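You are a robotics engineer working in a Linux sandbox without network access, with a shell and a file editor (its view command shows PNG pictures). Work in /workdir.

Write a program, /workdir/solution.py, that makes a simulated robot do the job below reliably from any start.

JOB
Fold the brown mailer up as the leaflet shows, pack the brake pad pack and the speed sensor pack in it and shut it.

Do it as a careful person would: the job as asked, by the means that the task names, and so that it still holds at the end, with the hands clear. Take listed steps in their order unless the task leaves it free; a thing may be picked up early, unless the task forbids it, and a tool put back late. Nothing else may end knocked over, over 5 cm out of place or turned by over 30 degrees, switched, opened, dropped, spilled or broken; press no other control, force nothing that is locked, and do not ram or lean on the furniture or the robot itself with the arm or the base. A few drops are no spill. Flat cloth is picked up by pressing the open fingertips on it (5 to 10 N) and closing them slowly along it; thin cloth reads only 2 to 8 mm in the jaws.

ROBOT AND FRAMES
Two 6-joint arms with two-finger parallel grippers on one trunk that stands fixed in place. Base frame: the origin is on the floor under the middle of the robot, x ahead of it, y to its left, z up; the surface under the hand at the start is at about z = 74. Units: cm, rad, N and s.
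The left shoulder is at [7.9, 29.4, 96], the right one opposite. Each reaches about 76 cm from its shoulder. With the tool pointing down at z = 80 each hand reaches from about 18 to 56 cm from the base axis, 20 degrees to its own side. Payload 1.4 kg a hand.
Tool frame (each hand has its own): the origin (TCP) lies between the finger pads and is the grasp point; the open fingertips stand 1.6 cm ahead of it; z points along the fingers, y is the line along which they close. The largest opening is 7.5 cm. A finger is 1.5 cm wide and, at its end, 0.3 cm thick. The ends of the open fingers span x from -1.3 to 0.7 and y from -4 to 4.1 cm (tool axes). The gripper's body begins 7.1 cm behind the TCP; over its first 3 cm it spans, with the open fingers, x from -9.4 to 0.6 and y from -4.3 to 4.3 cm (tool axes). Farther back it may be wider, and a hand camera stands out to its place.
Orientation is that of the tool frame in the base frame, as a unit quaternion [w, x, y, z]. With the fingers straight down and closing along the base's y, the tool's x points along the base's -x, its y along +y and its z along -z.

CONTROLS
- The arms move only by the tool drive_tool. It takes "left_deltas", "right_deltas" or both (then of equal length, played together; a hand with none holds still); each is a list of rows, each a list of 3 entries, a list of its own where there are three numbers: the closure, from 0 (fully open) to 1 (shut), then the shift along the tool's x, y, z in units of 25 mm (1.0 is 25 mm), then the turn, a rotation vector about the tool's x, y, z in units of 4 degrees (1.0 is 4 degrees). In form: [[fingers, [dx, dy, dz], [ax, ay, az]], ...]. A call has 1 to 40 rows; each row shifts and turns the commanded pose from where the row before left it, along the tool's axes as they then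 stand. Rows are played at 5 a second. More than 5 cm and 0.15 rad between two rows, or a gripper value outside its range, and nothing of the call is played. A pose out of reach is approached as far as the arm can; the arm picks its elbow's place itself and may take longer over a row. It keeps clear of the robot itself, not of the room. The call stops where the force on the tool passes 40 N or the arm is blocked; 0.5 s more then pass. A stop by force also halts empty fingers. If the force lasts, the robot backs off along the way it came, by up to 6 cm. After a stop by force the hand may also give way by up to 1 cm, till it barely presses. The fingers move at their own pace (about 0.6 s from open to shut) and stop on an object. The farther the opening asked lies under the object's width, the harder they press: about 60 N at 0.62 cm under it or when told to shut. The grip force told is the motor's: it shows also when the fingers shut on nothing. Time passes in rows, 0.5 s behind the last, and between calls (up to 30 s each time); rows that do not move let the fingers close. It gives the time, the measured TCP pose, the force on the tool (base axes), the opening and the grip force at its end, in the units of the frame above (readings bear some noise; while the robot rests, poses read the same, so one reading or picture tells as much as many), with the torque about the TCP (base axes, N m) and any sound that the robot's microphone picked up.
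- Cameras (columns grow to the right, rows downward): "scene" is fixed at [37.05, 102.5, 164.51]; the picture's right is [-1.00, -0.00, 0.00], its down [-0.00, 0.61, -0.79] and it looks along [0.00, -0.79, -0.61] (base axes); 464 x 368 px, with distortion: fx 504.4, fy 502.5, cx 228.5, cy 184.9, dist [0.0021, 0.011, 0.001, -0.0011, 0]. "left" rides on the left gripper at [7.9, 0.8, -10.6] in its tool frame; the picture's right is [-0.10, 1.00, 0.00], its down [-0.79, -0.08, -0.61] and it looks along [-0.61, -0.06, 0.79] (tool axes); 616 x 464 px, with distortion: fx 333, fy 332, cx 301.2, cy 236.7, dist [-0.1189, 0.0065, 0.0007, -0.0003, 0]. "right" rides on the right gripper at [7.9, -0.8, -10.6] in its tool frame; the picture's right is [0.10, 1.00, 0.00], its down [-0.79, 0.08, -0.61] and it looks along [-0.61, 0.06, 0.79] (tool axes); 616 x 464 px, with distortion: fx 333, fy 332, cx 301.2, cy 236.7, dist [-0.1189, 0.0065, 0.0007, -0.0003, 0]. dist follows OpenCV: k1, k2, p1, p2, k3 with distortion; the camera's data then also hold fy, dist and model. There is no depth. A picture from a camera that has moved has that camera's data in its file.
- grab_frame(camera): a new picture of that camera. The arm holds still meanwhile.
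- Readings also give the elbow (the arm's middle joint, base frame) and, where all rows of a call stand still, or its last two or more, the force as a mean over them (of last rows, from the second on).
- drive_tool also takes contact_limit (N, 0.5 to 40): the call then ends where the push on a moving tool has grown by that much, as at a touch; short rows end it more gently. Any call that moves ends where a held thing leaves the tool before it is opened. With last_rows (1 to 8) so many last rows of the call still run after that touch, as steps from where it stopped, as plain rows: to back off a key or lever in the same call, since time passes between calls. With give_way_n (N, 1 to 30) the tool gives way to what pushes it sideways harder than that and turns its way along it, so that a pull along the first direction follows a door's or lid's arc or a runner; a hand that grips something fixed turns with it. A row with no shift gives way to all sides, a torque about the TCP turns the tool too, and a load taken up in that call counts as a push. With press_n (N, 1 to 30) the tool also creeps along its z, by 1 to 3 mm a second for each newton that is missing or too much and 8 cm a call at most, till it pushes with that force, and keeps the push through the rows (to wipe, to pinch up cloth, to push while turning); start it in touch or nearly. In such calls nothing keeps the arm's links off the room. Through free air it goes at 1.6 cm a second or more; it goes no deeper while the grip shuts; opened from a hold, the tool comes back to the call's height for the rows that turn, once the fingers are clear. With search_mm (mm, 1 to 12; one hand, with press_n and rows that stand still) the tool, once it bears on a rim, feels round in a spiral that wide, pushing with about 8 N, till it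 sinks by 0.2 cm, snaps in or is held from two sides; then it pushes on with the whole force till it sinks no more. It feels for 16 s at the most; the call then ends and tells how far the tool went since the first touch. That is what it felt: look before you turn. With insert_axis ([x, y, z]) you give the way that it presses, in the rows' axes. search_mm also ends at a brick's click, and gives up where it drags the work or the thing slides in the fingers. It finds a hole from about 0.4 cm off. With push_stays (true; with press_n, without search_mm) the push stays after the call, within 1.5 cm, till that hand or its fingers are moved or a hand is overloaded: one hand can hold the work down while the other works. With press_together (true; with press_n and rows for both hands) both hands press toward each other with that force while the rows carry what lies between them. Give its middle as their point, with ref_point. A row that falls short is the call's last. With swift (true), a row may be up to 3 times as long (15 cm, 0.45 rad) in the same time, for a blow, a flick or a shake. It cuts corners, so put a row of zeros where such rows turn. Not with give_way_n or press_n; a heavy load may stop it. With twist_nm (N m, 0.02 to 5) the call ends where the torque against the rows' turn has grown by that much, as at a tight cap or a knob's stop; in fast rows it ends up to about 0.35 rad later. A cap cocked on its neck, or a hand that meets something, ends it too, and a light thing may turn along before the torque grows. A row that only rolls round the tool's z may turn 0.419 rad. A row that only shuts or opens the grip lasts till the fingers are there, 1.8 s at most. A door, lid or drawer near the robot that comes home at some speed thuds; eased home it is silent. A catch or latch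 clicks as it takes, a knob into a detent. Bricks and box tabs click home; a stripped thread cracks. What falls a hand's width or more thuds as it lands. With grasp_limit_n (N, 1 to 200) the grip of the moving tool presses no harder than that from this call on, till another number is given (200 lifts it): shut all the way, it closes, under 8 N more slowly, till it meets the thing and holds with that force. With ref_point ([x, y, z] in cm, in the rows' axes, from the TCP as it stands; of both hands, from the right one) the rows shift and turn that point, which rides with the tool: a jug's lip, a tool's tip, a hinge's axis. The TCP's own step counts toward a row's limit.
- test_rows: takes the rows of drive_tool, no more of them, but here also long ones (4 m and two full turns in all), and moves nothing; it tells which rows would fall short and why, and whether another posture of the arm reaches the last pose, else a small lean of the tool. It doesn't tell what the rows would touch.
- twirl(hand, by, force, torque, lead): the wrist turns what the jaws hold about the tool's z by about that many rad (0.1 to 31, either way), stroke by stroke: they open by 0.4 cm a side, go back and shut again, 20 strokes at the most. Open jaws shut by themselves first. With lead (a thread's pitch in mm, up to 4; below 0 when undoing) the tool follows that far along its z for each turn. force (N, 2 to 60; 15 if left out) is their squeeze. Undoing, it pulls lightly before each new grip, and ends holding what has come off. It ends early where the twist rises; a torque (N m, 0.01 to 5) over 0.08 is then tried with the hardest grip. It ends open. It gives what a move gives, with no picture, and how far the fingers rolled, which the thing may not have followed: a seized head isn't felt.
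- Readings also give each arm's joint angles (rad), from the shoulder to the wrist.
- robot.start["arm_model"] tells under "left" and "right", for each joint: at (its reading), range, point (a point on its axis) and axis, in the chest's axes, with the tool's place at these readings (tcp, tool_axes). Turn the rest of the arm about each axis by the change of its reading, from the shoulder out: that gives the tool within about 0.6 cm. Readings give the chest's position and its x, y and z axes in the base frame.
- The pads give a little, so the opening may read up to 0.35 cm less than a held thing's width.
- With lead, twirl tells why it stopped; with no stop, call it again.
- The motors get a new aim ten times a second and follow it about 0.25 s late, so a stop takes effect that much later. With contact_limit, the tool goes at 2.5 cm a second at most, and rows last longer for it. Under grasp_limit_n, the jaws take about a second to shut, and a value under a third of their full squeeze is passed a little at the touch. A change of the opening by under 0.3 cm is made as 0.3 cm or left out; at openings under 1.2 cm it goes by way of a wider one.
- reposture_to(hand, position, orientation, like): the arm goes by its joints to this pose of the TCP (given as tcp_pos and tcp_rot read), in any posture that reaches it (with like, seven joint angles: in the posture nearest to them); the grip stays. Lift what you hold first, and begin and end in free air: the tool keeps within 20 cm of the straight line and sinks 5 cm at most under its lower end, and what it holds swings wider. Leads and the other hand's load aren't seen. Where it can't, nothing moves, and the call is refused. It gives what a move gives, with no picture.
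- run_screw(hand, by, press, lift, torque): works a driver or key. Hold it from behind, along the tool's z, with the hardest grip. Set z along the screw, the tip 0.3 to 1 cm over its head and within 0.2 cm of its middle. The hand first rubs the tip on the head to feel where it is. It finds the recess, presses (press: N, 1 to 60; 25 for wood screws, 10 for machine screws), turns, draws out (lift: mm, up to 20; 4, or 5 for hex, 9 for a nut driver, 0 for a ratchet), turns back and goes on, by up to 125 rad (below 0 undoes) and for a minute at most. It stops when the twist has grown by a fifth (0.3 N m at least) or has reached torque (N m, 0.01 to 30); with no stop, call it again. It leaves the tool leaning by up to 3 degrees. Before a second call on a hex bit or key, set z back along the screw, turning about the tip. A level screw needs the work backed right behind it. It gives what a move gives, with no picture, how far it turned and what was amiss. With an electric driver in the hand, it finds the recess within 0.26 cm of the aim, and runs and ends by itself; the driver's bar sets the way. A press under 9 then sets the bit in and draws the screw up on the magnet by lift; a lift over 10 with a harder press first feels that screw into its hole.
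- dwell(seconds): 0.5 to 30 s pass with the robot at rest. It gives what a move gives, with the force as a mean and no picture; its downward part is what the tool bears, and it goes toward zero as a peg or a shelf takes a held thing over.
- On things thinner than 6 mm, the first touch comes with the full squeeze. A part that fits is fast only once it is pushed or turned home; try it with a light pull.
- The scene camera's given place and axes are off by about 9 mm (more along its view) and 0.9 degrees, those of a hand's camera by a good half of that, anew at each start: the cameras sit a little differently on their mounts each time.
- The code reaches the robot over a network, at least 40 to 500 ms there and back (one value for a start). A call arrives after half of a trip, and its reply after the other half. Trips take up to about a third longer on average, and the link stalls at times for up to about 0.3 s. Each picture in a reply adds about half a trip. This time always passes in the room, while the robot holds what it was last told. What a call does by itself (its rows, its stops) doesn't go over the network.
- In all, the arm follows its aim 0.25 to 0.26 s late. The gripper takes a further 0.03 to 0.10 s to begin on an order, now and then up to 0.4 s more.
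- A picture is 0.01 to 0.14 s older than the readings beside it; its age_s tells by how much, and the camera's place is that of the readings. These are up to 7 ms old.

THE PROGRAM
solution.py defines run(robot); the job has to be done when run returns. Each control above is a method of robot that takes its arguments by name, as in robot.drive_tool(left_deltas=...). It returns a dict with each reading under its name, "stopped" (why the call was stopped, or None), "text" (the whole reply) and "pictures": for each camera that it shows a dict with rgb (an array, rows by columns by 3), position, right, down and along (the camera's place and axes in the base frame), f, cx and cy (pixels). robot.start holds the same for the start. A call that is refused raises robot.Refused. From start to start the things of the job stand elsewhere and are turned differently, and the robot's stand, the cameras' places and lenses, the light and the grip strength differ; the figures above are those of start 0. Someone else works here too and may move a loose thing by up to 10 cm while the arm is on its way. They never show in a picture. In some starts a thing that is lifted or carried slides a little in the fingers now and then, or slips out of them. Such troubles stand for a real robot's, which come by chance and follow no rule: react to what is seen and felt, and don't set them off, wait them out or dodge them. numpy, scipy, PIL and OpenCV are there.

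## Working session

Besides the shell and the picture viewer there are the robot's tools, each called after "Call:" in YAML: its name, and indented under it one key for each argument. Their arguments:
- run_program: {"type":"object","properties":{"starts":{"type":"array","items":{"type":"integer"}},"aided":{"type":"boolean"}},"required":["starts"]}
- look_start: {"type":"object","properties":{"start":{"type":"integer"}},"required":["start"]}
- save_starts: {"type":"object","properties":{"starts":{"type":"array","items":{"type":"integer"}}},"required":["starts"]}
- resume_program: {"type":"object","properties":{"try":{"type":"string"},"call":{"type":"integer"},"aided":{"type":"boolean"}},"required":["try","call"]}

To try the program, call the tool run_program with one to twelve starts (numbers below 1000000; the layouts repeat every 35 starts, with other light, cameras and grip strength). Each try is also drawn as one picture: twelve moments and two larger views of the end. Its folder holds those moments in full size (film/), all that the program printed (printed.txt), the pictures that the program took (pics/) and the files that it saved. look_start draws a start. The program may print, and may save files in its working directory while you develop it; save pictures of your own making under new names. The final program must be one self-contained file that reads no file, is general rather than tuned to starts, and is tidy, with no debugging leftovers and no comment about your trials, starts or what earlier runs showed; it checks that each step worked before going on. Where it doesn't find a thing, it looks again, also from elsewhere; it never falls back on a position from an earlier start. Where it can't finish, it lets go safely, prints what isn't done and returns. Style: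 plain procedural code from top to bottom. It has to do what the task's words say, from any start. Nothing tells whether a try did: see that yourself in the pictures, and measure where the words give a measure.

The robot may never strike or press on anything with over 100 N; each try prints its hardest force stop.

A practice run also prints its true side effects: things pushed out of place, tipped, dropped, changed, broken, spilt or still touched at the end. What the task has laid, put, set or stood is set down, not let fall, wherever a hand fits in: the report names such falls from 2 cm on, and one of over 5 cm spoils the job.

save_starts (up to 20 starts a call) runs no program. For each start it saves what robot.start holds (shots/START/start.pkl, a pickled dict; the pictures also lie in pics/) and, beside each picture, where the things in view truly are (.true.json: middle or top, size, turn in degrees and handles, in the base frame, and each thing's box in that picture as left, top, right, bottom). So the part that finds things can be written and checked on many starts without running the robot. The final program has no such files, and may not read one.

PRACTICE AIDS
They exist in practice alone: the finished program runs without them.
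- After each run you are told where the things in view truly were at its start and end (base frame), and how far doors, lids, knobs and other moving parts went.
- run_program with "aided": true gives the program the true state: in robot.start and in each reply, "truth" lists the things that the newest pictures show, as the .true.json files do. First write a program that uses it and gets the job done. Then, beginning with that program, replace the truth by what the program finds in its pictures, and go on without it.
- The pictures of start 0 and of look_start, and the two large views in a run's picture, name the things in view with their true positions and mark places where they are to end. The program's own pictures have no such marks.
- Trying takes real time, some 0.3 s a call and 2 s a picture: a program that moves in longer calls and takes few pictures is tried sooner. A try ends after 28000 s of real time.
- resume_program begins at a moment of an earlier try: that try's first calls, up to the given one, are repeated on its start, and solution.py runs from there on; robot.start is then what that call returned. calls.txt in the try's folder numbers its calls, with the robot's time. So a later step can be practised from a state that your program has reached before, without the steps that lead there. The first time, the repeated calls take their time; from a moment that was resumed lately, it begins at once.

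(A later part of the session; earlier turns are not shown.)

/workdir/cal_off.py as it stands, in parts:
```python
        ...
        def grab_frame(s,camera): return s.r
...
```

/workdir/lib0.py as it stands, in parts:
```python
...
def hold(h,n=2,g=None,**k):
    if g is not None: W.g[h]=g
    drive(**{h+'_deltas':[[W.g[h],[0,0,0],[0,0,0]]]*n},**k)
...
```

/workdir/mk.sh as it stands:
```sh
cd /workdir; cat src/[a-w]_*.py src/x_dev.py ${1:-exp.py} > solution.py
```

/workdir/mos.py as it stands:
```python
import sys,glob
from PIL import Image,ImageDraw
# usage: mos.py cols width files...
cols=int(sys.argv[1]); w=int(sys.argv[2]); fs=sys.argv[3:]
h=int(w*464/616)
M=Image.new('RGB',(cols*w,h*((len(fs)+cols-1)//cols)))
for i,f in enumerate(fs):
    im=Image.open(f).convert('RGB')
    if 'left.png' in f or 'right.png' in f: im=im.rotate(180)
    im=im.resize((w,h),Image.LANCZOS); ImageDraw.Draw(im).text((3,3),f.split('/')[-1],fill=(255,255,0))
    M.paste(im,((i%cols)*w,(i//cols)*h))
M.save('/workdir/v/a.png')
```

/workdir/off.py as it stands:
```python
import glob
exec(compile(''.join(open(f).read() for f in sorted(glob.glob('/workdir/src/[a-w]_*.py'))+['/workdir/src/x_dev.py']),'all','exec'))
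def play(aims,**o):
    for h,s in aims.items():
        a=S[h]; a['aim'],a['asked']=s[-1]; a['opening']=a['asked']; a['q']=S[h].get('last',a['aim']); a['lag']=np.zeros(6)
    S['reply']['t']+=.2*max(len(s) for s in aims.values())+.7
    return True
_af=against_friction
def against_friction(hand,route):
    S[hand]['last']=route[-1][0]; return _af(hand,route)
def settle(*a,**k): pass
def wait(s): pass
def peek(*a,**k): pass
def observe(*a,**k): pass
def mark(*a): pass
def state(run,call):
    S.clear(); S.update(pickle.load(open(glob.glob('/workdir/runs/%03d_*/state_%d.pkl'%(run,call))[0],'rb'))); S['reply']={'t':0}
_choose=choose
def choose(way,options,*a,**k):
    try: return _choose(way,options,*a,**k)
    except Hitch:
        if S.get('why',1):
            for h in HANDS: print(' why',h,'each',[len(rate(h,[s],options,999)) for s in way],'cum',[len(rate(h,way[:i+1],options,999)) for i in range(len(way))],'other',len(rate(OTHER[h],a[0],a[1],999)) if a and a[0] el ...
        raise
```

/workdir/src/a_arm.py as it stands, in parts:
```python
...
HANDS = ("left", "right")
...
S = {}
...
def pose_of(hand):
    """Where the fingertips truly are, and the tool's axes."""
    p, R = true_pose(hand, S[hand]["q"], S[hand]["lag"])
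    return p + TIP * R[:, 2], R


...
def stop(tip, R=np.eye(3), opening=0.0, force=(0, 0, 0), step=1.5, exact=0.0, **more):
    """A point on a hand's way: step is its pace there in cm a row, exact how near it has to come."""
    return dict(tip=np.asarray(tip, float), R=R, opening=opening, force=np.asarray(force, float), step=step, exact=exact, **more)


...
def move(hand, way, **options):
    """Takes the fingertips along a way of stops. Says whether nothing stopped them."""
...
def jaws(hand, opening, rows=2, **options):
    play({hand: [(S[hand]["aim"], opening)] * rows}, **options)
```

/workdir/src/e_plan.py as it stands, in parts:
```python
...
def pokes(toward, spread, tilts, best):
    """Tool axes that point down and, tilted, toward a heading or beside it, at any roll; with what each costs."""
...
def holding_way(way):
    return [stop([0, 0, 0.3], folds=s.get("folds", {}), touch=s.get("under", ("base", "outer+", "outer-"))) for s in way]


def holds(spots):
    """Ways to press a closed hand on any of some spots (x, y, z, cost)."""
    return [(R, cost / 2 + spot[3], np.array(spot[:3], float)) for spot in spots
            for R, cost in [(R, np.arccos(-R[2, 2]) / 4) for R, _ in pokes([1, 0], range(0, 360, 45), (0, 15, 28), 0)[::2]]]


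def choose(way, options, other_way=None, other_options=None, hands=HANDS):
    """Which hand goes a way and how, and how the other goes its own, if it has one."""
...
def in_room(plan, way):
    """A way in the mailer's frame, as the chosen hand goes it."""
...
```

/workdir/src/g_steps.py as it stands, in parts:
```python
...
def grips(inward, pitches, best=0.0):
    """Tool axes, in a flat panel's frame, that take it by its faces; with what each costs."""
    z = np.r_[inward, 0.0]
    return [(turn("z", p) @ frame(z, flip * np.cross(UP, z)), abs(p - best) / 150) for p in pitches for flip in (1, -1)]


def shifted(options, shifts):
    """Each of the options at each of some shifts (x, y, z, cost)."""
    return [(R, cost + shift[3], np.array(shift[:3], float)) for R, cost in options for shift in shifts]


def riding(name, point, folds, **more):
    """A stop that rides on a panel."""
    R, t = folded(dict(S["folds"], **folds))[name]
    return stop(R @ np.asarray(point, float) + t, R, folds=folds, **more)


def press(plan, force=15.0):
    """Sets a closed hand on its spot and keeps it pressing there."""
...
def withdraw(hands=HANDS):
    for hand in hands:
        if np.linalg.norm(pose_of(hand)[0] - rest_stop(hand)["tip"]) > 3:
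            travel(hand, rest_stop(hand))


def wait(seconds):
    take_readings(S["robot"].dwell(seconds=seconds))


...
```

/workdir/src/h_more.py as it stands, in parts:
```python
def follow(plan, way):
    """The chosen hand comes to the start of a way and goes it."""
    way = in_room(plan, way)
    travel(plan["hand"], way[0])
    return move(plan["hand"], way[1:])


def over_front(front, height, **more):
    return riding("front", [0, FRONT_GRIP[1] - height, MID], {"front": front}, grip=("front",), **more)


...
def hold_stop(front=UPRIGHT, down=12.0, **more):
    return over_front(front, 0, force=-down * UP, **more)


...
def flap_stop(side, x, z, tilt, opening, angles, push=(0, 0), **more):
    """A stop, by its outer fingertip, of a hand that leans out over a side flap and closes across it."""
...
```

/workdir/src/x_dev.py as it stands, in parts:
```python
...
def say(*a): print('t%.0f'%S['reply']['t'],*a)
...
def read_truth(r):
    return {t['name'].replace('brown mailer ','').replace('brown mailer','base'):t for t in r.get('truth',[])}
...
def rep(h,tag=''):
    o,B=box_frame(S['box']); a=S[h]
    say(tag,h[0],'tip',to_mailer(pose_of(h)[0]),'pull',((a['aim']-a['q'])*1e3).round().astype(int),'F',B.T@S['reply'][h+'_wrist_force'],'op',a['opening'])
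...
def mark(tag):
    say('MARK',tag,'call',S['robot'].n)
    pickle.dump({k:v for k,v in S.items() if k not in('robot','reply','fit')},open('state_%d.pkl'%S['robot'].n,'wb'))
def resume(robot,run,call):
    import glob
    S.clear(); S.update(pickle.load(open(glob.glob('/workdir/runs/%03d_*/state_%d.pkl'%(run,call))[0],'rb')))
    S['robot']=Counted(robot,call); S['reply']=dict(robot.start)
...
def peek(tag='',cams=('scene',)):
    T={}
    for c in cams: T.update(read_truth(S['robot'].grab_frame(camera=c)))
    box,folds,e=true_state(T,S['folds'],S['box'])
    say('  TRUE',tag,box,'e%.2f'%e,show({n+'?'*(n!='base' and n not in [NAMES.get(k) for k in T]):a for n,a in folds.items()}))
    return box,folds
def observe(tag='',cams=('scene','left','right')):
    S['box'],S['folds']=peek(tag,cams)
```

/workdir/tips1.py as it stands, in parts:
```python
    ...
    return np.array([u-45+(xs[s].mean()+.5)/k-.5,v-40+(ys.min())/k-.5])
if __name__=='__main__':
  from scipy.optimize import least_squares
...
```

Call:
resume_program:
  try: "033_start0"
  call: 115
  aided: true

```text
start 0: the program ran to its end; ended at 341 s after 84 calls; force stops 0; side effects: mailer front is still touched; mailer left roll is still touched; mailer left inner is still touched; picture: runs/035_start0/film.png
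truly, at the start (base frame, cm): brown mailer middle [40.3, 8.5, 74.1], turned 168.0 degrees; brake pad pack middle [36.1, 30.3, 74.8], turned 172.0 degrees; brown mailer inside top [40.3, 8.1, 74.3], turned 168.0 degrees; speed sensor pack middle [41.0, -34.0, 74.8], turned -33.0 degrees; brown mailer lid middle [36.9, -8.1, 74.1], turned to -0.0 degrees (shut 90.0, open 0.0); brown mailer right lid wing middle [26.8, -6.1, 74.1], turned to 0.0 degrees (shut 90.0, open 0.0); brown mailer tuck flap middle [35.3, -16.0, 74.1], turned to -0.0 degrees (shut 90.0, open 0.0); brown mailer back wall middle [38.6, 0.1, 74.1], turned to -0.0 degrees (shut 90.0, open 0.0); brown mailer right front ear middle [30.8, 19.0, 74.1], turned to -0.0 degrees (shut 90.0, open 0.0); brown mailer right back ear middle [27.4, 2.5, 74.1], turned to 0.0 degrees (shut 90.0, open 0.0); brown mailer front wall middle [42.1, 16.8, 74.1], turned to 0.0 degrees (shut 90.0, open 0.0); brown mailer left lid wing middle [47.0, -10.3, 74.1], turned to 0.0 degrees (shut 90.0, open 0.0); brown mailer right outer wall middle [28.3, 10.9, 74.1], turned to -0.0 degrees (shut 90.0, open 0.0); brown mailer right wall top middle [25.2, 11.6, 74.1], turned to -0.0 degrees (shut 90.0, open 0.0); brown mailer right inner wall middle [22.1, 12.2, 74.1], turned to 0.0 degrees (shut 90.0, open 0.0); brown mailer left back ear middle [49.9, -2.1, 74.1], turned to 0.0 degrees (shut 90.0, open 0.0)
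truly, at the end (base frame, cm): brown mailer middle [35.8, -2.5, 74.1], turned -96.0 degrees; brake pad pack middle [36.1, 30.3, 74.8], turned 172.0 degrees; brown mailer inside top [36.2, -2.5, 74.3], turned -96.0 degrees; brown mailer left outer wall middle [36.9, 6.8, 77.1], turned to 90.5 degrees (shut 90.0, open 0.0); brown mailer left wall top middle [36.9, 6.6, 80.3], turned to 24.2 degrees (shut 90.0, open 0.0); brown mailer left front ear middle [33.5, 6.8, 77.0], turned to 90.1 degrees (shut 90.0, open 0.0); brown mailer right front ear middle [31.3, -12.0, 77.0], turned to 67.6 degrees (shut 90.0, open 0.0); brown mailer left inner wall middle [36.7, 4.8, 82.9], turned to 11.3 degrees (shut 90.0, open 0.0); brown mailer left back ear middle [41.7, 5.8, 77.8], turned to 92.5 degrees (shut 90.0, open 0.0); brown mailer front wall middle [30.1, -1.8, 77.0], turned to 87.0 degrees (shut 90.0, open 0.0); brown mailer right outer wall middle [34.5, -14.7, 74.2], turned to 0.3 degrees (shut 90.0, open 0.0); brown mailer right wall top middle [34.1, -17.9, 74.2], turned to 0.9 degrees (shut 90.0, open 0.0); brown mailer right back ear middle [40.0, -13.4, 77.6], turned to 55.5 degrees (shut 90.0, open 0.0); brown mailer right inner wall middle [33.8, -21.0, 74.3], turned to 0.7 degrees (shut 90.0, open 0.0); brown mailer back wall middle [43.0, -3.3, 76.7], turned to 59.1 degrees (shut 90.0, open 0.0); brown mailer left lid wing middle [48.4, 6.5, 83.9], turned to 0.7 degrees (shut 90.0, open 0.0)
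truly, parts that move: brown mailer lid turns from 90 (shut) to 0 (open) degrees: -0 at the start, -0.1 to 0.1 on the way, -0.1 at the end; brown mailer right lid wing turns from 90 (shut) to 0 (open) degrees: 0 at the start, 0 to 0.4 on the way, 0.4 at the end; brown mailer tuck flap turns from 90 (shut) to 0 (open) degrees: -0 at the start, -0 to -0 on the way, -0 at the end; brown mailer back wall turns from 90 (shut) to 0 (open) degrees: -0 at the start, -0 to 63.9 on the way, 59.1 at the end; brown mailer right front ear turns from 90 (shut) to 0 (open) degrees: -0 at the start, -0 to 121.7 on the way, 67.6 at the end; brown mailer right back ear turns from 90 (shut) to 0 (open) degrees: 0 at the start, 0 to 101.5 on the way, 55.5 at the end; brown mailer front wall turns from 90 (shut) to 0 (open) degrees: 0 at the start, 0 to 88.6 on the way, 87 at the end; brown mailer left lid wing turns from 90 (shut) to 0 (open) degrees: 0 at the start, 0 to 0.8 on the way, 0.7 at the end
nt ear+ call 135
t268 plan left 1.00 tilt45 az0 x[0.7 0.  0.7] | other [6. 0. 0.] tilt90 az110 x[0.9 0.3 0. ]
t300   TRUE front ear- [ 35.56  -0.5  269.2 ] e0.14 front=89 back=59 fe+=68 be+=56 fe-=68 be-=64
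t300 MARK front ear- call 157
t300 plan left 0.58 tilt0 az0 x[ 0. -1.  0.] | other [6. 0. 0.] tilt90 az110 x[0.9 0.3 0. ]
t320   TRUE down [ 35.29  -1.35 267.23] e0.10 front=65 back=61 fe+=68 be+=56 fe-=67 be-=63 outer-=8 top-=14 inner-=12
t322   TRUE  [ 35.36  -1.51 266.48] e0.11 front=65 back?=62 lid?=-2 fe+=68 be+=56 fe-=67 be-=63 outer-=16 top-=22 inner-=14
t323   TRUE  [ 35.36  -1.5  266.48] e0.12 front=65 back?=62 lid?=-2 fe+=68 be+=56 fe-=67 be-=63 outer-=48 top-=11 inner-=4
t325   TRUE  [ 35.36  -1.5  266.46] e0.07 front=65 back?=60 fe+=68 be+=56 fe-=83 be-=82 outer-=77 top-=11 inner-=4
t326   TRUE  [ 35.35  -1.51 266.52] e0.07 front=65 back=59 fe+=68 be+=56 fe-=101 be-=99 outer-=95 top-=8 inner-=4
t328   TRUE up [ 35.47  -1.66 265.88] e0.12 front=86 back=59 fe+=68 be+=56 fe-=107 be-=92 outer-=91 top-=8 inner-=4
t328 MARK up call 183
t329   TRUE  [ 35.73  -2.07 264.38] e0.15 front=86 back?=60 fe+=68 be+=56 fe-=95 be-=91 outer-=91 top-=8 inner-=4
t329  l tip [-10.37   0.08   4.78] pull [-29   8 -24   2 -22  20] F [-6.9  -7.21  1.4 ] op 2.51
t331   TRUE  [ 35.86  -2.38 263.68] e0.07 front=87 back?=60 lid?=-2 fe+=68 be+=56 fe-=91 be-=91 outer-=90 top-=8 inner-=4
t331  l tip [-11.04   0.24   4.24] pull [-46 -39 -32  -3 -95  57] F [-10.72   1.33  -7.2 ] op 4.96
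t333   TRUE  [ 35.87  -2.47 263.59] e0.08 front=86 back?=59 fe+=68 be+=56 fe-=105 be-=92 outer-=91 top-=8 inner-=4
t333  l tip [-11.41   0.16   4.52] pull [-61  -7 -30 -48 -98  67] F [-14.87  -0.97  -0.1 ] op 5.42
t335   TRUE  [ 35.87  -2.49 263.61] e0.07 front=87 back?=59 fe+=68 be+=56 fe-=98 be-=91 outer-=91 top-=8 inner-=4
t335  l tip [-11.22   0.18   5.13] pull [-61  69  -2 -99 -55  67] F [-16.88  -6.43  15.1 ] op 4.4
t337   TRUE  [ 35.87  -2.49 263.6 ] e0.07 front=87 back?=59 fe+=68 be+=56 fe-=91 be-=91 outer-=90 top-=12 inner-=6
t337  l tip [-11.07   0.42   3.66] pull [-44  59  -9 -91 -48  61] F [-13.16  -6.56  10.6 ] op 3.16
t339   TRUE  [ 35.86  -2.5  263.64] e0.12 front=87 back?=60 lid?=-2 fe+=68 be+=56 fe-=90 be-=92 outer-=90 top-=19 inner-=6
t339  l tip [-10.82   0.42   3.08] pull [-30  52  -6 -39 -29  45] F [-11.1   -6.01   7.5 ] op 1.4
t341   TRUE rolled [ 35.84  -2.5  263.68] e0.08 front=87 back=59 fe+=68 be+=56 fe-=90 be-=92 outer-=90 top-=24 inner-=11
t341 MARK rolled call 199
```

```bash
cd /workdir; P=runs/035_start0/pics; ls $P | grep png | tail -16 | tr '\n' ' '; python3 mos.py 3 500 $(ls $P/*_right.png | tail -9)
```

```text
206_right.png 208_right.png 210_right.png 212_right.png 214_scene.png 215_left.png 216_right.png 218_right.png 220_right.png 222_right.png 224_right.png 226_right.png 228_right.png 230_scene.png 231_left.png 232_right.png 
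```

View /workdir/v/a.png

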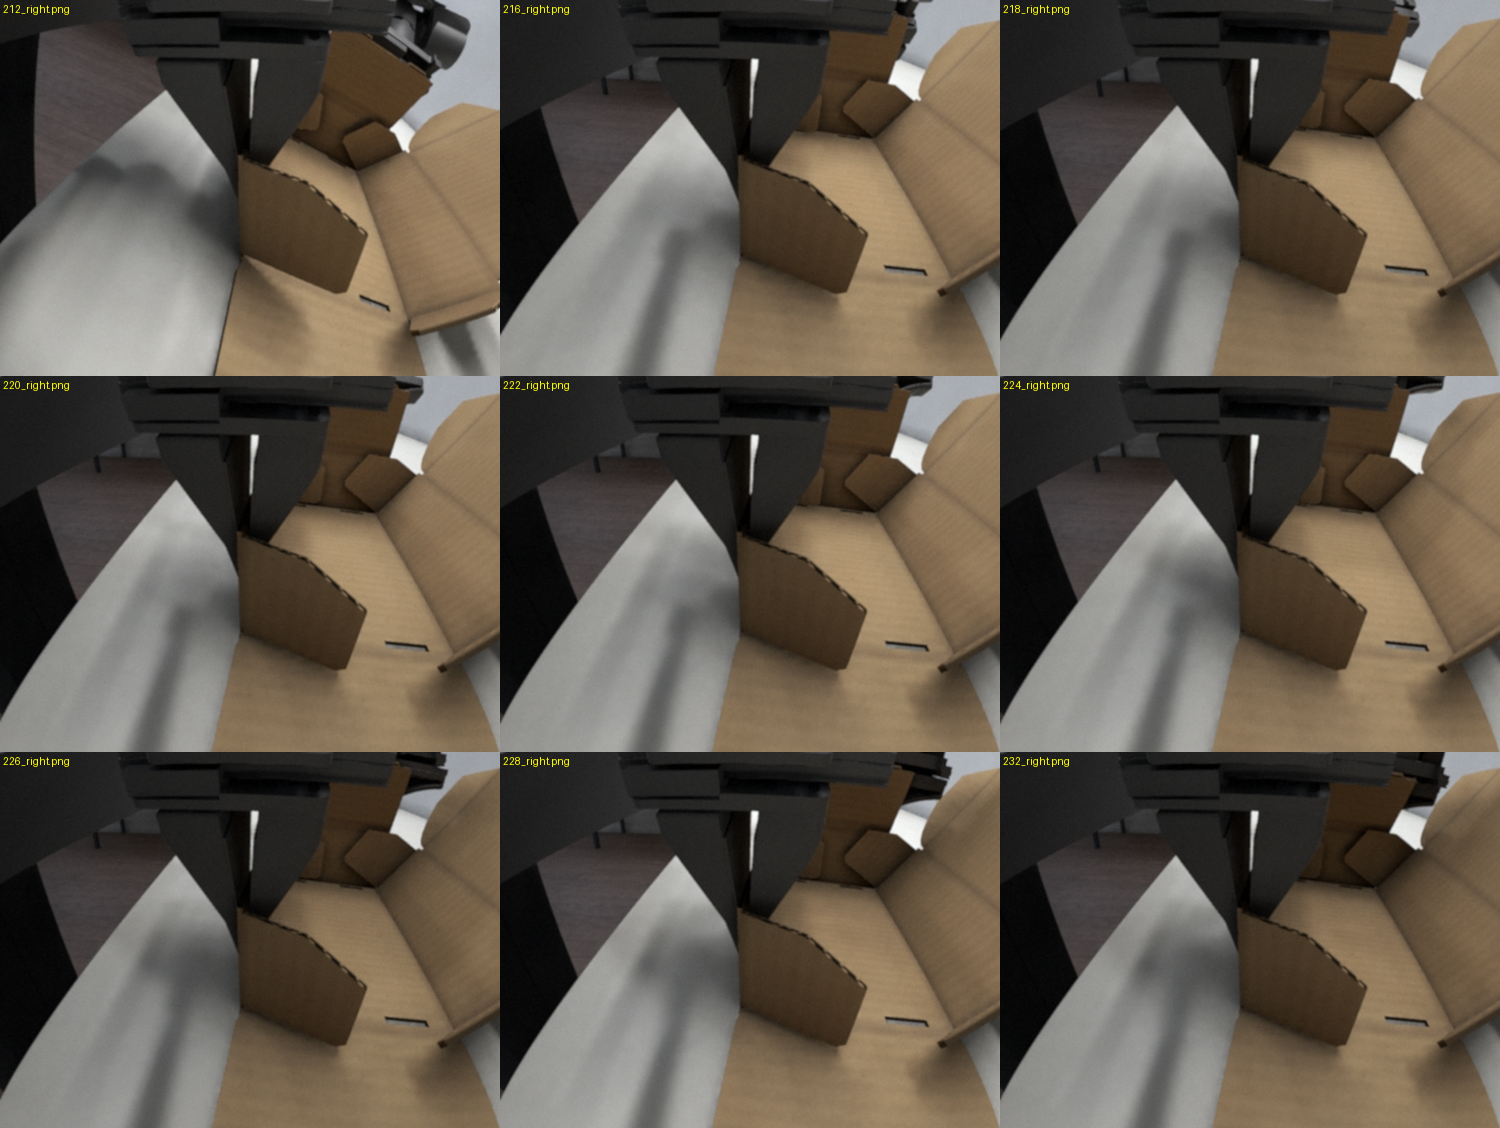

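```bash
cd /workdir; cat > exp.py <<'E'
def run(robot):
    resume(robot,35,183)
    plan=S['plan']; hold=S['hold']; side=-1
    for x, z, tilt, w, angles in ((12,4.6,54,1,(70,0,0)),(13.2,4.85,56,5.5,(80,0,0)),(12.35,4.85,56,5.5,(90,0,0)),(11.2,4.8,51,5.5,(90,15,5)),
        (10.2, 4.7, 45, 5.5, (90, 35, 15)), (9.65, 3.7, 36, 5.5, (90, 50, 25)),
        (9.6, 2.8, 20, 4.5, (90, 70, 45)), (9.6, 2.0, 8, 3, (90, 80, 70)), (9.5, 1.6, 0, 1.4, (90, 90, 90))):
        s=flap_stop(side, x, z, tilt, w, angles, step=0.8)
        move(plan["hand"], in_room(plan,[s])); S['box']=peek(cams=(hold['hand'],))[0]; rep(plan['hand'],'%s'%s['tip'])
    jaws(plan["hand"], 0, 4)
    observe('rolled'); mark('rolled'); rep(plan['hand'])
E
sh mk.sh
```

```text
(no output)
```

Call:
resume_program:
  try: "035_start0"
  call: 183
  aided: true

```text
start 0: the program ran to its end; ended at 343 s after 22 calls; force stops 0; side effects: mailer front is still touched; mailer left side is still touched; mailer left inner is still touched; picture: runs/036_start0/film.png
truly, at the start (base frame, cm): brown mailer middle [40.3, 8.5, 74.1], turned 168.0 degrees; brake pad pack middle [36.1, 30.3, 74.8], turned 172.0 degrees; brown mailer inside top [40.3, 8.1, 74.3], turned 168.0 degrees; speed sensor pack middle [41.0, -34.0, 74.8], turned -33.0 degrees; brown mailer lid middle [36.9, -8.1, 74.1], turned to -0.0 degrees (shut 90.0, open 0.0); brown mailer right lid wing middle [26.8, -6.1, 74.1], turned to 0.0 degrees (shut 90.0, open 0.0); brown mailer tuck flap middle [35.3, -16.0, 74.1], turned to -0.0 degrees (shut 90.0, open 0.0); brown mailer back wall middle [38.6, 0.1, 74.1], turned to -0.0 degrees (shut 90.0, open 0.0); brown mailer right front ear middle [30.8, 19.0, 74.1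], turned to -0.0 degrees (shut 90.0, open 0.0); brown mailer right back ear middle [27.4, 2.5, 74.1], turned to 0.0 degrees (shut 90.0, open 0.0); brown mailer front wall middle [42.1, 16.8, 74.1], turned to 0.0 degrees (shut 90.0, open 0.0); brown mailer left lid wing middle [47.0, -10.3, 74.1], turned to 0.0 degrees (shut 90.0, open 0.0); brown mailer right outer wall middle [28.3, 10.9, 74.1], turned to -0.0 degrees (shut 90.0, open 0.0); brown mailer right wall top middle [25.2, 11.6, 74.1], turned to -0.0 degrees (shut 90.0, open 0.0); brown mailer right inner wall middle [22.1, 12.2, 74.1], turned to 0.0 degrees (shut 90.0, open 0.0); brown mailer left back ear middle [49.9, -2.1, 74.1], turned to 0.0 degrees (shut 90.0, open 0.0)
truly, at the end (base frame, cm): brown mailer middle [35.5, -1.8, 74.1], turned -94.0 degrees; brake pad pack middle [36.1, 30.3, 74.8], turned 172.0 degrees; brown mailer inside top [35.9, -1.8, 74.3], turned -94.0 degrees; speed sensor pack middle [41.0, -34.0, 74.8], turned -33.0 degrees; brown mailer left wall top middle [36.2, 7.4, 80.3], turned to 20.3 degrees (shut 90.0, open 0.0); brown mailer left inner wall middle [36.1, 5.2, 78.7], turned to 111.0 degrees (shut 90.0, open 0.0); brown mailer left outer wall middle [36.3, 7.5, 77.1], turned to 90.2 degrees (shut 90.0, open 0.0); brown mailer right front ear middle [31.3, -11.4, 77.0], turned to 67.6 degrees (shut 90.0, open 0.0); brown mailer left front ear middle [32.9, 7.5, 77.1], turned to 89.7 degrees (shut 90.0, open 0.0); brown mailer left back ear middle [41.0, 6.8, 77.8], turned to 90.4 degrees (shut 90.0, open 0.0); brown mailer front wall middle [29.7, -1.3, 77.0], turned to 86.7 degrees (shut 90.0, open 0.0); brown mailer right outer wall middle [34.6, -14.0, 74.2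], turned to 0.3 degrees (shut 90.0, open 0.0); brown mailer right wall top middle [34.3, -17.2, 74.2], turned to 0.8 degrees (shut 90.0, open 0.0); brown mailer back wall middle [42.6, -2.3, 76.7], turned to 61.5 degrees (shut 90.0, open 0.0); brown mailer right back ear middle [39.9, -12.5, 77.6], turned to 55.5 degrees (shut 90.0, open 0.0); brown mailer left lid wing middle [47.4, 7.7, 84.2], turned to 0.7 degrees (shut 90.0, open 0.0)
truly, parts that move: brown mailer lid turns from 90 (shut) to 0 (open) degrees: -0 at the start, -0.1 to -0 on the way, -0.1 at the end; brown mailer right lid wing turns from 90 (shut) to 0 (open) degrees: 0 at the start, 0 to 0.4 on the way, 0.4 at the end; brown mailer tuck flap turns from 90 (shut) to 0 (open) degrees: -0 at the start, -0 to -0 on the way, -0 at the end; brown mailer back wall turns from 90 (shut) to 0 (open) degrees: -0 at the start, -0 to 61.5 on the way, 61.5 at the end; brown mailer right front ear turns from 90 (shut) to 0 (open) degrees: -0 at the start, -0 to 121.7 on the way, 67.6 at the end; brown mailer right back ear turns from 90 (shut) to 0 (open) degrees: 0 at the start, 0 to 55.8 on the way, 55.5 at the end; brown mailer front wall turns from 90 (shut) to 0 (open) degrees: 0 at the start, 0 to 88.6 on the way, 86.7 at the end; brown mailer left lid wing turns from 90 (shut) to 0 (open) degrees: 0 at the start, 0 to 0.7 on the way, 0.7 at the end
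t329   TRUE  [ 35.5   -1.73 265.65] e0.11 front=86 back?=60 fe+=68 be+=56 fe-=87 be-=80 outer-=74 top-=8 inner-=4
t329 [-11.71   0.     5.  ] l tip [-11.78   0.19   5.06] pull [  5  20 -10  19  19 -25] F [ 1.86 -8.58  5.  ] op 0.99
t331   TRUE  [ 35.51  -1.74 265.69] e0.07 front=86 back?=60 lid?=-3 fe+=68 be+=56 fe-=89 be-=87 outer-=85 top-=9 inner-=4
t331 [-11.66   0.     7.13] l tip [-11.7    0.31   7.06] pull [  7 -29 -15  30 -27 -19] F [ 1.79  1.54 -4.7 ] op 5.46
t332   TRUE  [ 35.51  -1.75 265.69] e0.09 front=86 back?=60 lid?=-2 fe+=68 be+=56 fe-=89 be-=89 outer-=89 top-=11 inner-=5
t332 [-10.81   0.     7.13] l tip [-10.87  -0.25   7.01] pull [ -7 -30   6 -24 -18  27] F [-3.27  7.48 -4.  ] op 5.46
t334   TRUE  [ 35.51  -1.73 265.67] e0.08 front=86 back?=60 lid?=-2 fe+=68 be+=56 fe-=90 be-=92 outer-=90 top-=23 inner-=13
t334 [-9.47  0.    6.94] l tip [-9.5  -0.17  6.9 ] pull [ -9 -32 -22 -27  29  32] F [-2.95 -0.82 -3.2 ] op 5.46
t335   TRUE  [ 35.51  -1.74 265.67] e0.08 front=87 back=59 fe+=68 be+=56 fe-=90 be-=94 outer-=90 top-=38 inner-=15
t335 [-8.26  0.    6.64] l tip [-8.69 -0.    6.68] pull [-14 -25 -18   7  13  32] F [-3.23 -1.05 -4.6 ] op 5.42
t336   TRUE  [ 35.52  -1.74 265.65] e0.10 front=87 back=59 fe+=68 be+=56 fe-=90 be-=98 outer-=90 top-=56 inner-=17
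t336 [-7.43  0.    5.32] l tip [-7.59  0.03  5.86] pull [-15  30 -11   0  32  28] F [-6.09 -8.29  4.5 ] op 5.46
t338   TRUE  [ 35.53  -1.75 265.61] e0.06 front=87 back=59 fe+=68 be+=56 fe-=90 be-=96 outer-=90 top-=38 inner-=61
t338 [-7.49  0.    3.57] l tip [-7.77 -0.01  4.99] pull [-21  50  -7 -21  38  23] F [-6.81 -7.95  8.8 ] op 4.53
t340   TRUE  [ 35.54  -1.75 265.51] e0.08 front=87 back=61 fe+=68 be+=56 fe-=90 be-=90 outer-=89 top-=25 inner-=102
t340 [-8.11  0.    2.21] l tip [-8.43 -0.01  4.47] pull [-23  65   5 -47  41  33] F [-8.32 -7.78 12.2 ] op 2.94
t341   TRUE  [ 35.54  -1.77 265.56] e0.08 front=87 back=61 fe+=68 be+=56 fe-=90 be-=90 outer-=90 top-=21 inner-=110
t341 [-8.8  0.   1.6] l tip [-8.55 -0.02  4.46] pull [-26  79   4 -44  76  36] F [-10.58  -8.44  13.2 ] op 2.57
t343   TRUE rolled [ 35.53  -1.77 265.58] e0.06 front=87 back=62 fe+=68 be+=56 fe-=90 be-=90 outer-=90 top-=20 inner-=111
t343 MARK rolled call 205
t343  l tip [-8.54 -0.02  4.47] pull [-23  78   7 -48  69  32] F [-9.49 -5.75 13.3 ] op 2.54
```

```bash
cd /workdir; cat > exp.py <<'E'
def run(robot):
    resume(robot,32,83)
    rest=S['folds']['front']
    def fr(): return {n:t['now'] for n,t in read_truth(S['robot'].grab_frame(camera=h)).items() if 'now' in t}.get('front wall')
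    reach = [over_front(rest, 6, opening=4), over_front(rest, 0, opening=4, exact=0.15), over_front(rest, 0, rows=4, pause=0.2)]
    plan=choose(reach+[hold_stop(a) for a in (25,60,90,120)],shifted(grips([0, 1], range(-40, 41, 10)),[(0,0,0,0)]))
    h=plan['hand']
    follow(plan,reach+[hold_stop(rest)])
    def go(*angles):
        for a in angles: move(h,in_room(plan,[hold_stop(a,10,step=2)]))
    def free(tag,rest=70):
        top=fr()
        move(h,in_room(plan,[hold_stop(95,8),hold_stop(rest,0),over_front(rest,0,opening=3.5,pause=.6)]))
        say(tag,top,'->',fr())
        move(h,in_room(plan,[over_front(rest,0,rows=4,pause=.2),hold_stop(rest)]))
    go(90,110,128); wait(2); free('one')
    for k in range(5): go(95,128,95,70)
    go(95,128); free('cycles')
    for k in range(4): go(95,60,35,60,95,128)
    free('wide cycles')
    go(95,128)
    for k in range(5): wait(30)
    free('long')
    go(95,128,140); wait(10); free('hard')
    observe()
E
sh mk.sh
```

```text
(no output)
```

Call:
resume_program:
  try: "032_start0"
  call: 83
  aided: true

```text
start 0: the program crashed; ended at 154 s after 0 calls; force stops 0; side effects: none; picture: runs/037_start0/film.png
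truly, at the start (base frame, cm): brown mailer middle [40.3, 8.5, 74.1], turned 168.0 degrees; brake pad pack middle [36.1, 30.3, 74.8], turned 172.0 degrees; brown mailer inside top [40.3, 8.1, 74.3], turned 168.0 degrees; speed sensor pack middle [41.0, -34.0, 74.8], turned -33.0 degrees; brown mailer lid middle [36.9, -8.1, 74.1], turned to -0.0 degrees (shut 90.0, open 0.0); brown mailer right lid wing middle [26.8, -6.1, 74.1], turned to 0.0 degrees (shut 90.0, open 0.0); brown mailer tuck flap middle [35.3, -16.0, 74.1], turned to -0.0 degrees (shut 90.0, open 0.0); brown mailer back wall middle [38.6, 0.1, 74.1], turned to -0.0 degrees (shut 90.0, open 0.0); brown mailer right front ear middle [30.8, 19.0, 74.1], turned to -0.0 degrees (shut 90.0, open 0.0); brown mailer right back ear middle [27.4, 2.5, 74.1], turned to 0.0 degrees (shut 90.0, open 0.0); brown mailer front wall middle [42.1, 16.8, 74.1], turned to 0.0 degrees (shut 90.0, open 0.0); brown mailer left lid wing middle [47.0, -10.3, 74.1], turned to 0.0 degrees (shut 90.0, open 0.0); brown mailer right outer wall middle [28.3, 10.9, 74.1], turned to -0.0 degrees (shut 90.0, open 0.0); brown mailer right wall top middle [25.2, 11.6, 74.1], turned to -0.0 degrees (shut 90.0, open 0.0); brown mailer right inner wall middle [22.1, 12.2, 74.1], turned to 0.0 degrees (shut 90.0, open 0.0); brown mailer left back ear middle [49.9, -2.1, 74.1], turned to 0.0 degrees (shut 90.0, open 0.0)
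truly, at the end (base frame, cm): brown mailer middle [35.7, 0.0, 74.1], turned -90.0 degrees; brake pad pack middle [36.1, 30.3, 74.8], turned 172.0 degrees; brown mailer inside top [36.1, 0.0, 74.3], turned -90.0 degrees; speed sensor pack middle [41.0, -34.0, 74.8], turned -33.0 degrees; brown mailer left inner wall middle [35.9, 18.6, 74.3], turned to -0.0 degrees (shut 90.0, open 0.0); brown mailer left front ear middle [29.0, 11.5, 76.7], turned to -0.0 degrees (shut 90.0, open 0.0); brown mailer right inner wall middle [35.6, -18.7, 74.3], turned to 0.8 degrees (shut 90.0, open 0.0); brown mailer right front ear middle [28.8, -11.5, 76.7], turned to -0.0 degrees (shut 90.0, open 0.0); brown mailer left wall top middle [35.8, 15.4, 74.2], turned to 0.0 degrees (shut 90.0, open 0.0); brown mailer right wall top middle [35.6, -15.5, 74.2], turned to 1.0 degrees (shut 90.0, open 0.0); brown mailer left outer wall middle [35.8, 12.2, 74.2], turned to 0.8 degrees (shut 90.0, open 0.0); brown mailer left lid wing middle [47.1, 10.2, 84.0], turned to 0.8 degrees (shut 90.0, open 0.0); brown mailer right outer wall middle [35.6, -12.3, 74.2], turned to 0.3 degrees (shut 90.0, open 0.0); brown mailer left back ear middle [42.8, 11.4, 76.6], turned to 1.2 degrees (shut 90.0, open 0.0); brown mailer right lid wing middle [46.9, -10.5, 84.0], turned to 0.4 degrees (shut 90.0, open 0.0); brown mailer right back ear middle [42.6, -11.6, 76.6], turned to 0.8 degrees (shut 90.0, open 0.0)
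truly, parts that move: brown mailer lid turns from 90 (shut) to 0 (open) degrees: -0 at the start, -0 to -0 on the way, -0 at the end; brown mailer right lid wing turns from 90 (shut) to 0 (open) degrees: 0 at the start, 0 to 0.4 on the way, 0.4 at the end; brown mailer tuck flap turns from 90 (shut) to 0 (open) degrees: -0 at the start, -0 to -0 on the way, -0 at the end; brown mailer back wall turns from 90 (shut) to 0 (open) degrees: -0 at the start, -0 to -0 on the way, -0 at the end; brown mailer right front ear turns from 90 (shut) to 0 (open) degrees: -0 at the start, -0 to -0 on the way, -0 at the end; brown mailer right back ear turns from 90 (shut) to 0 (open) degrees: 0 at the start, 0 to 0.8 on the way, 0.8 at the end; brown mailer front wall turns from 90 (shut) to 0 (open) degrees: 0 at the start, 0 to 0 on the way, 0 at the end; brown mailer left lid wing turns from 90 (shut) to 0 (open) degrees: 0 at the start, 0 to 0.8 on the way, 0.8 at the end
Traceback (most recent call last):
  File "solution.py", line 1050, in run
    plan=choose(reach+[hold_stop(a) for a in (25,60,90,120)],shifted(grips([0, 1], range(-40, 41, 10)),[(0,0,0,0)]))
  File "solution.py", line 652, in choose
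    raise Hitch("the hands find no room for this")
<run_path>.Hitch: the hands find no room for this
```

```bash
cd /workdir; cat >> off.py <<'E'
class Fake:
    n=0; start={'t':0}
    def grab_frame(s,**k): return {}
def resume(robot,run,call): state(run,call); S['robot']=Fake()
def peek(*a,**k): return S['box'],S['folds']
def rep(*a,**k): pass
if __name__=='__main__':
    exec(open('exp.py').read()); t0=time.time(); run(Fake()); print('dry ok %.1fs cpu'%(time.time()-t0))
E
sed -i 's/for a in (25,60,90,120)/for a in (50,90,120)/; s/range(-40, 41, 10)),\[(0,0,0,0)\]/range(-60, 61, 10)),[(0,0,0,0)]/; s/go(95,60,35,60,95,128)/go(95,60,42,60,95,128)/' exp.py; python3 off.py; sh mk.sh
```

```text
 why left each [10, 7, 7, 1, 7, 5] cum [10, 7, 7, 1, 1, 0] other 
 why right each [10, 7, 7, 1, 7, 5] cum [10, 7, 7, 1, 1, 0] other Traceback (most recent call last):
  File "/workdir/off.py", line 32, in <module>
    exec(open('exp.py').read()); t0=time.time(); run(Fake()); print('dry ok %.1fs cpu'%(time.time()-t0))
                                                 ~~~^^^^^^^^
  File "<string>", line 6, in run
  File "/workdir/off.py", line 20, in choose
    try: return _choose(way,options,*a,**k)
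                ~~~~~~~^^^^^^^^^^^^^^^^^^^^
  File "all", line 652, in choose
Hitch: the hands find no room for this
```

```bash
cd /workdir; sed -i 's/for a in (50,90,120)/for a in (90,120)/; s/go(95,60,42,60,95,128)/go(95,60,48,60,95,128)/' exp.py; python3 off.py; sh mk.sh
```

```text
t0 plan left 1.00 tilt90 az80 x[-1.   0.2  0. ] 
t15 one None -> None
t57 cycles None -> None
t100 wide cycles None -> None
t110 long None -> NoneTraceback (most recent call last):
  File "/workdir/off.py", line 32, in <module>
    exec(open('exp.py').read()); t0=time.time(); run(Fake()); print('dry ok %.1fs cpu'%(time.time()-t0))
                                                 ~~~^^^^^^^^
  File "<string>", line 24, in run
  File "<string>", line 10, in go
  File "all", line 241, in move
  File "all", line 230, in route_through
Hitch: a pose is out of the left arm's reach
```

```bash
cd /workdir; sed -i 's/go(95,128,140); wait(10); free(.hard.)/go(95,128); move(h,in_room(plan,[over_front(128,0,force=[0,10,-25])])); wait(10); free("hard")/' exp.py; python3 off.py; sh mk.sh
```

```text
t0 plan left 1.00 tilt90 az80 x[-1.   0.2  0. ] 
t15 one None -> None
t57 cycles None -> None
t100 wide cycles None -> None
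t110 long None -> None
t122 hard None -> None
dry ok 0.3s cpu
```

Call:
resume_program:
  try: "032_start0"
  call: 83
  aided: true

```text
start 0: the program ran to its end; ended at 456 s after 97 calls; force stops 1, the hardest at 40 N; side effects: mailer front is still touched; picture: runs/038_start0/film.png
truly, at the start (base frame, cm): brown mailer middle [40.3, 8.5, 74.1], turned 168.0 degrees; brake pad pack middle [36.1, 30.3, 74.8], turned 172.0 degrees; brown mailer inside top [40.3, 8.1, 74.3], turned 168.0 degrees; speed sensor pack middle [41.0, -34.0, 74.8], turned -33.0 degrees; brown mailer lid middle [36.9, -8.1, 74.1], turned to -0.0 degrees (shut 90.0, open 0.0); brown mailer right lid wing middle [26.8, -6.1, 74.1], turned to 0.0 degrees (shut 90.0, open 0.0); brown mailer tuck flap middle [35.3, -16.0, 74.1], turned to -0.0 degrees (shut 90.0, open 0.0); brown mailer back wall middle [38.6, 0.1, 74.1], turned to -0.0 degrees (shut 90.0, open 0.0); brown mailer right front ear middle [30.8, 19.0, 74.1], turned to -0.0 degrees (shut 90.0, open 0.0); brown mailer right back ear middle [27.4, 2.5, 74.1], turned to 0.0 degrees (shut 90.0, open 0.0); brown mailer front wall middle [42.1, 16.8, 74.1], turned to 0.0 degrees (shut 90.0, open 0.0); brown mailer left lid wing middle [47.0, -10.3, 74.1], turned to 0.0 degrees (shut 90.0, open 0.0); brown mailer right outer wall middle [28.3, 10.9, 74.1], turned to -0.0 degrees (shut 90.0, open 0.0); brown mailer right wall top middle [25.2, 11.6, 74.1], turned to -0.0 degrees (shut 90.0, open 0.0); brown mailer right inner wall middle [22.1, 12.2, 74.1], turned to 0.0 degrees (shut 90.0, open 0.0); brown mailer left back ear middle [49.9, -2.1, 74.1], turned to 0.0 degrees (shut 90.0, open 0.0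)
truly, at the end (base frame, cm): brown mailer middle [35.5, 1.9, 74.1], turned -92.0 degrees; brake pad pack middle [36.1, 30.3, 74.8], turned 172.0 degrees; brown mailer inside top [35.9, 1.9, 74.3], turned -92.0 degrees; speed sensor pack middle [41.0, -34.0, 74.8], turned -33.0 degrees; brown mailer front wall middle [28.8, 2.1, 76.8], turned to 67.1 degrees (shut 90.0, open 0.0); brown mailer right front ear middle [28.4, -9.4, 76.7], turned to -0.9 degrees (shut 90.0, open 0.0); brown mailer right outer wall middle [35.1, -10.4, 74.2], turned to 0.0 degrees (shut 90.0, open 0.0); brown mailer left front ear middle [29.2, 13.6, 76.7], turned to -0.9 degrees (shut 90.0, open 0.0); brown mailer back wall middle [42.9, 1.6, 76.5], turned to 54.7 degrees (shut 90.0, open 0.0); brown mailer right wall top middle [35.0, -13.6, 74.2], turned to 0.7 degrees (shut 90.0, open 0.0); brown mailer left outer wall middle [36.0, 14.1, 74.2], turned to 0.4 degrees (shut 90.0, open 0.0); brown mailer right back ear middle [42.3, -9.9, 76.4], turned to 0.6 degrees (shut 90.0, open 0.0); brown mailer right inner wall middle [34.9, -16.8, 74.2], turned to 0.6 degrees (shut 90.0, open 0.0); brown mailer left wall top middle [36.1, 17.3, 74.2], turned to 0.1 degrees (shut 90.0, open 0.0); brown mailer left back ear middle [43.2, 13.1, 76.4], turned to 0.9 degrees (shut 90.0, open 0.0); brown mailer lid middle [47.8, 1.4, 83.3], turned to -1.0 degrees (shut 90.0, open 0.0)
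truly, parts that move: brown mailer lid turns from 90 (shut) to 0 (open) degrees: -0 at the start, -1.7 to 0.1 on the way, -1 at the end; brown mailer right lid wing turns from 90 (shut) to 0 (open) degrees: 0 at the start, 0 to 0.4 on the way, 0.4 at the end; brown mailer tuck flap turns from 90 (shut) to 0 (open) degrees: -0 at the start, -0 to -0 on the way, -0 at the end; brown mailer back wall turns from 90 (shut) to 0 (open) degrees: -0 at the start, -0 to 60.2 on the way, 54.7 at the end; brown mailer right front ear turns from 90 (shut) to 0 (open) degrees: -0 at the start, -2.4 to -0 on the way, -0.9 at the end; brown mailer right back ear turns from 90 (shut) to 0 (open) degrees: 0 at the start, 0 to 0.8 on the way, 0.6 at the end; brown mailer front wall turns from 90 (shut) to 0 (open) degrees: 0 at the start, 0 to 138 on the way, 67.1 at the end; brown mailer left lid wing turns from 90 (shut) to 0 (open) degrees: 0 at the start, 0 to 0.8 on the way, 0.8 at the end
t154 plan left 1.00 tilt90 az80 x[-1.   0.2  0. ] 
t177 one 128.3 -> 71.8
t221 cycles 128.2 -> 75.3
t229 STOP  ["ached as far as the arm can: row 1 (row 1: the arm would meet the robot's body; short by 1.4 cm and 0.035 rad)"]
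t230 STOP  ["ached as far as the arm can: row 2 (row 2: the arm would meet the robot's body; short by 0.7 cm and 0.035 rad)"]
t238 STOP  ["ached as far as the arm can: row 8 (row 8: the arm would meet the robot's body; short by 1.8 cm and 0.087 rad)"]
t239 STOP  ["ached as far as the arm can: row 1 (row 1: the arm would meet the robot's body; short by 1.2 cm and 0.122 rad)"]
t240 STOP  ["oached as far as the arm can: row 1 (row 1: the arm would meet the robot's body; short by 1.3 cm and 0.07 rad)"]
t241 STOP stopped in row 4 (left hand): the force on the tool passed its limit at 40 N (the readings are from after the stop); the commanded pose is now the mea []
t247 STOP  ["ached as far as the arm can: row 1 (row 1: the arm would meet the robot's body; short by 1.8 cm and 0.087 rad)"]
t256 STOP  ["ached as far as the arm can: row 6 (row 6: the arm would meet the robot's body; short by 0.9 cm and 0.035 rad)"]
t257 STOP  ["ached as far as the arm can: row 1 (row 1: the arm would meet the robot's body; short by 1.4 cm and 0.052 rad)"]
t258 STOP  ["ached as far as the arm can: row 1 (row 1: the arm would meet the robot's body; short by 0.8 cm and 0.017 rad)"]
t261 STOP stopped in row 4 (left hand): the arm was blocked; the commanded pose is now the measured one []
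t264 wide cycles 110.1 -> 74.4
t428 long 127.1 -> 70.6
t452 hard 124.6 -> 71.2
t455   TRUE  [ 35.54   1.85 267.93] e0.09 front=67 back=55
```

```bash
cd /workdir; cat > exp.py <<'E'
def run(robot):
    resume(robot,30,43)
    h=[h for h in HANDS if S[h]['asked']<1][0]
    tip,R=pose_of(h); jaws(h,4); 
    move(h,[stop(tip-6*R[:,2],R,4)]); observe('start',('scene',h))
    def fr(): return {n:t['now'] for n,t in read_truth(S['robot'].grab_frame(camera=h)).items() if 'now' in t}.get('front wall')
    rest=S['folds']['front']
    reach = [over_front(rest, 6, opening=4), over_front(rest, 0, opening=4, exact=0.15), over_front(rest, 0, rows=4, pause=0.2)]
    plan=choose(reach+[hold_stop(a) for a in (90,120,140)],shifted(grips([0, 1], range(-30, 31, 10)),[(0,0,0,0)]),hands=[h])
    follow(plan,reach+[hold_stop(rest)])
    def go(*angles):
        for a in angles: move(h,in_room(plan,[hold_stop(a,10,step=2)]))
    def free(tag):
        top=fr(); rep(h)
        go(120)
        move(h,in_room(plan,[hold_stop(108,8),hold_stop(98,0),over_front(98,0,opening=4.5,step=.3,pause=1)]))
        a=fr(); wait(5)
        say(tag,top,'->',a,fr())
        move(h,in_room(plan,[over_front(80,0,opening=4.5),over_front(80,0,rows=4,pause=.2),hold_stop(80)]))
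    for a in (120,130,140,150):
        go(95,115,a); wait(3); free('one %d'%a)
    for k in range(5): go(115,148,115,90)
    go(115,148); free('cycles')
    go(115,148); wait(30); free('long')
    observe()
E
python3 off.py; sh mk.sh
```

```text
 why left each [5, 6, 6, 5, 4, 0] cum [5, 5, 5, 5, 4, 0] other 
 why right each [0, 0, 0, 3, 9, 0] cum [0, 0, 0, 0, 0, 0] other Traceback (most recent call last):
  File "/workdir/off.py", line 32, in <module>
    exec(open('exp.py').read()); t0=time.time(); run(Fake()); print('dry ok %.1fs cpu'%(time.time()-t0))
                                                 ~~~^^^^^^^^
  File "<string>", line 9, in run
  File "/workdir/off.py", line 20, in choose
    try: return _choose(way,options,*a,**k)
                ~~~~~~~^^^^^^^^^^^^^^^^^^^^
  File "all", line 652, in choose
Hitch: the hands find no room for this
```

```bash
cd /workdir; cat > exp.py <<'E'
def run(robot):
    resume(robot,30,43)
    h=[h for h in HANDS if S[h]['asked']<1][0]
    tip,R=pose_of(h); jaws(h,4); 
    move(h,[stop(tip-6*R[:,2],R,4)]); observe('start',('scene',h)); withdraw()
    rest=S['folds']['front']
    def at(a,f=0,gap=0,**k):
        s=riding('front',[0,-10.2,-.35-gap],{'front':a})
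        return stop(s['tip'],force=f*s['R'][:,2],folds={'front':a},touch=('front',),step=1.2,**k)
    way=[at(rest,gap=4),at(rest,gap=1)]+[at(a,3) for a in (90,110,130,150,165)]
    plan=choose(way,pokes([0,1],range(-60,61,20),(25,35,45),35),holding_way(way),holds([(x,y,0,0) for x in (-12,-7,7,12) for y in (0,3)]))
    h=plan['hand']
    def fr(): return {n:t['now'] for n,t in read_truth(S['robot'].grab_frame(camera=h)).items() if 'now' in t}.get('front wall')
    press(plan['other'],20)
    follow(plan,way[:2])
    def go(*angles,f=3): move(h,in_room(plan,[at(a,f) for a in angles]))
    def free(tag):
        top=fr(); rep(h)
        go(125,105,85,68,f=0)
        a=fr(); wait(5)
        say(tag,top,'->',a,fr())
    for a in (120,135,150,165):
        go(*[b for b in (90,110,130,150) if b<a],a); wait(3); free('one %d'%a)
    for k in range(5): go(110,135,165,135,110,90)
    go(110,135,165); free('cycles')
    go(110,135,165); wait(30); free('long')
    observe()
E
python3 off.py; sh mk.sh
```

```text
t6 plan left 1.00 tilt35 az90 x[0.  0.8 0.6] | other [12.  3.  0.] tilt15 az135 x[-0.7  0.7  0.3]
t6 travel right 79 -0.25
t24 one 120 None -> None None
t29 one 135 None -> None None
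t33 one 150 None -> None None
t38 one 165 None -> None None
t58 cycles None -> None None
t63 long None -> None None
dry ok 1.1s cpu
```

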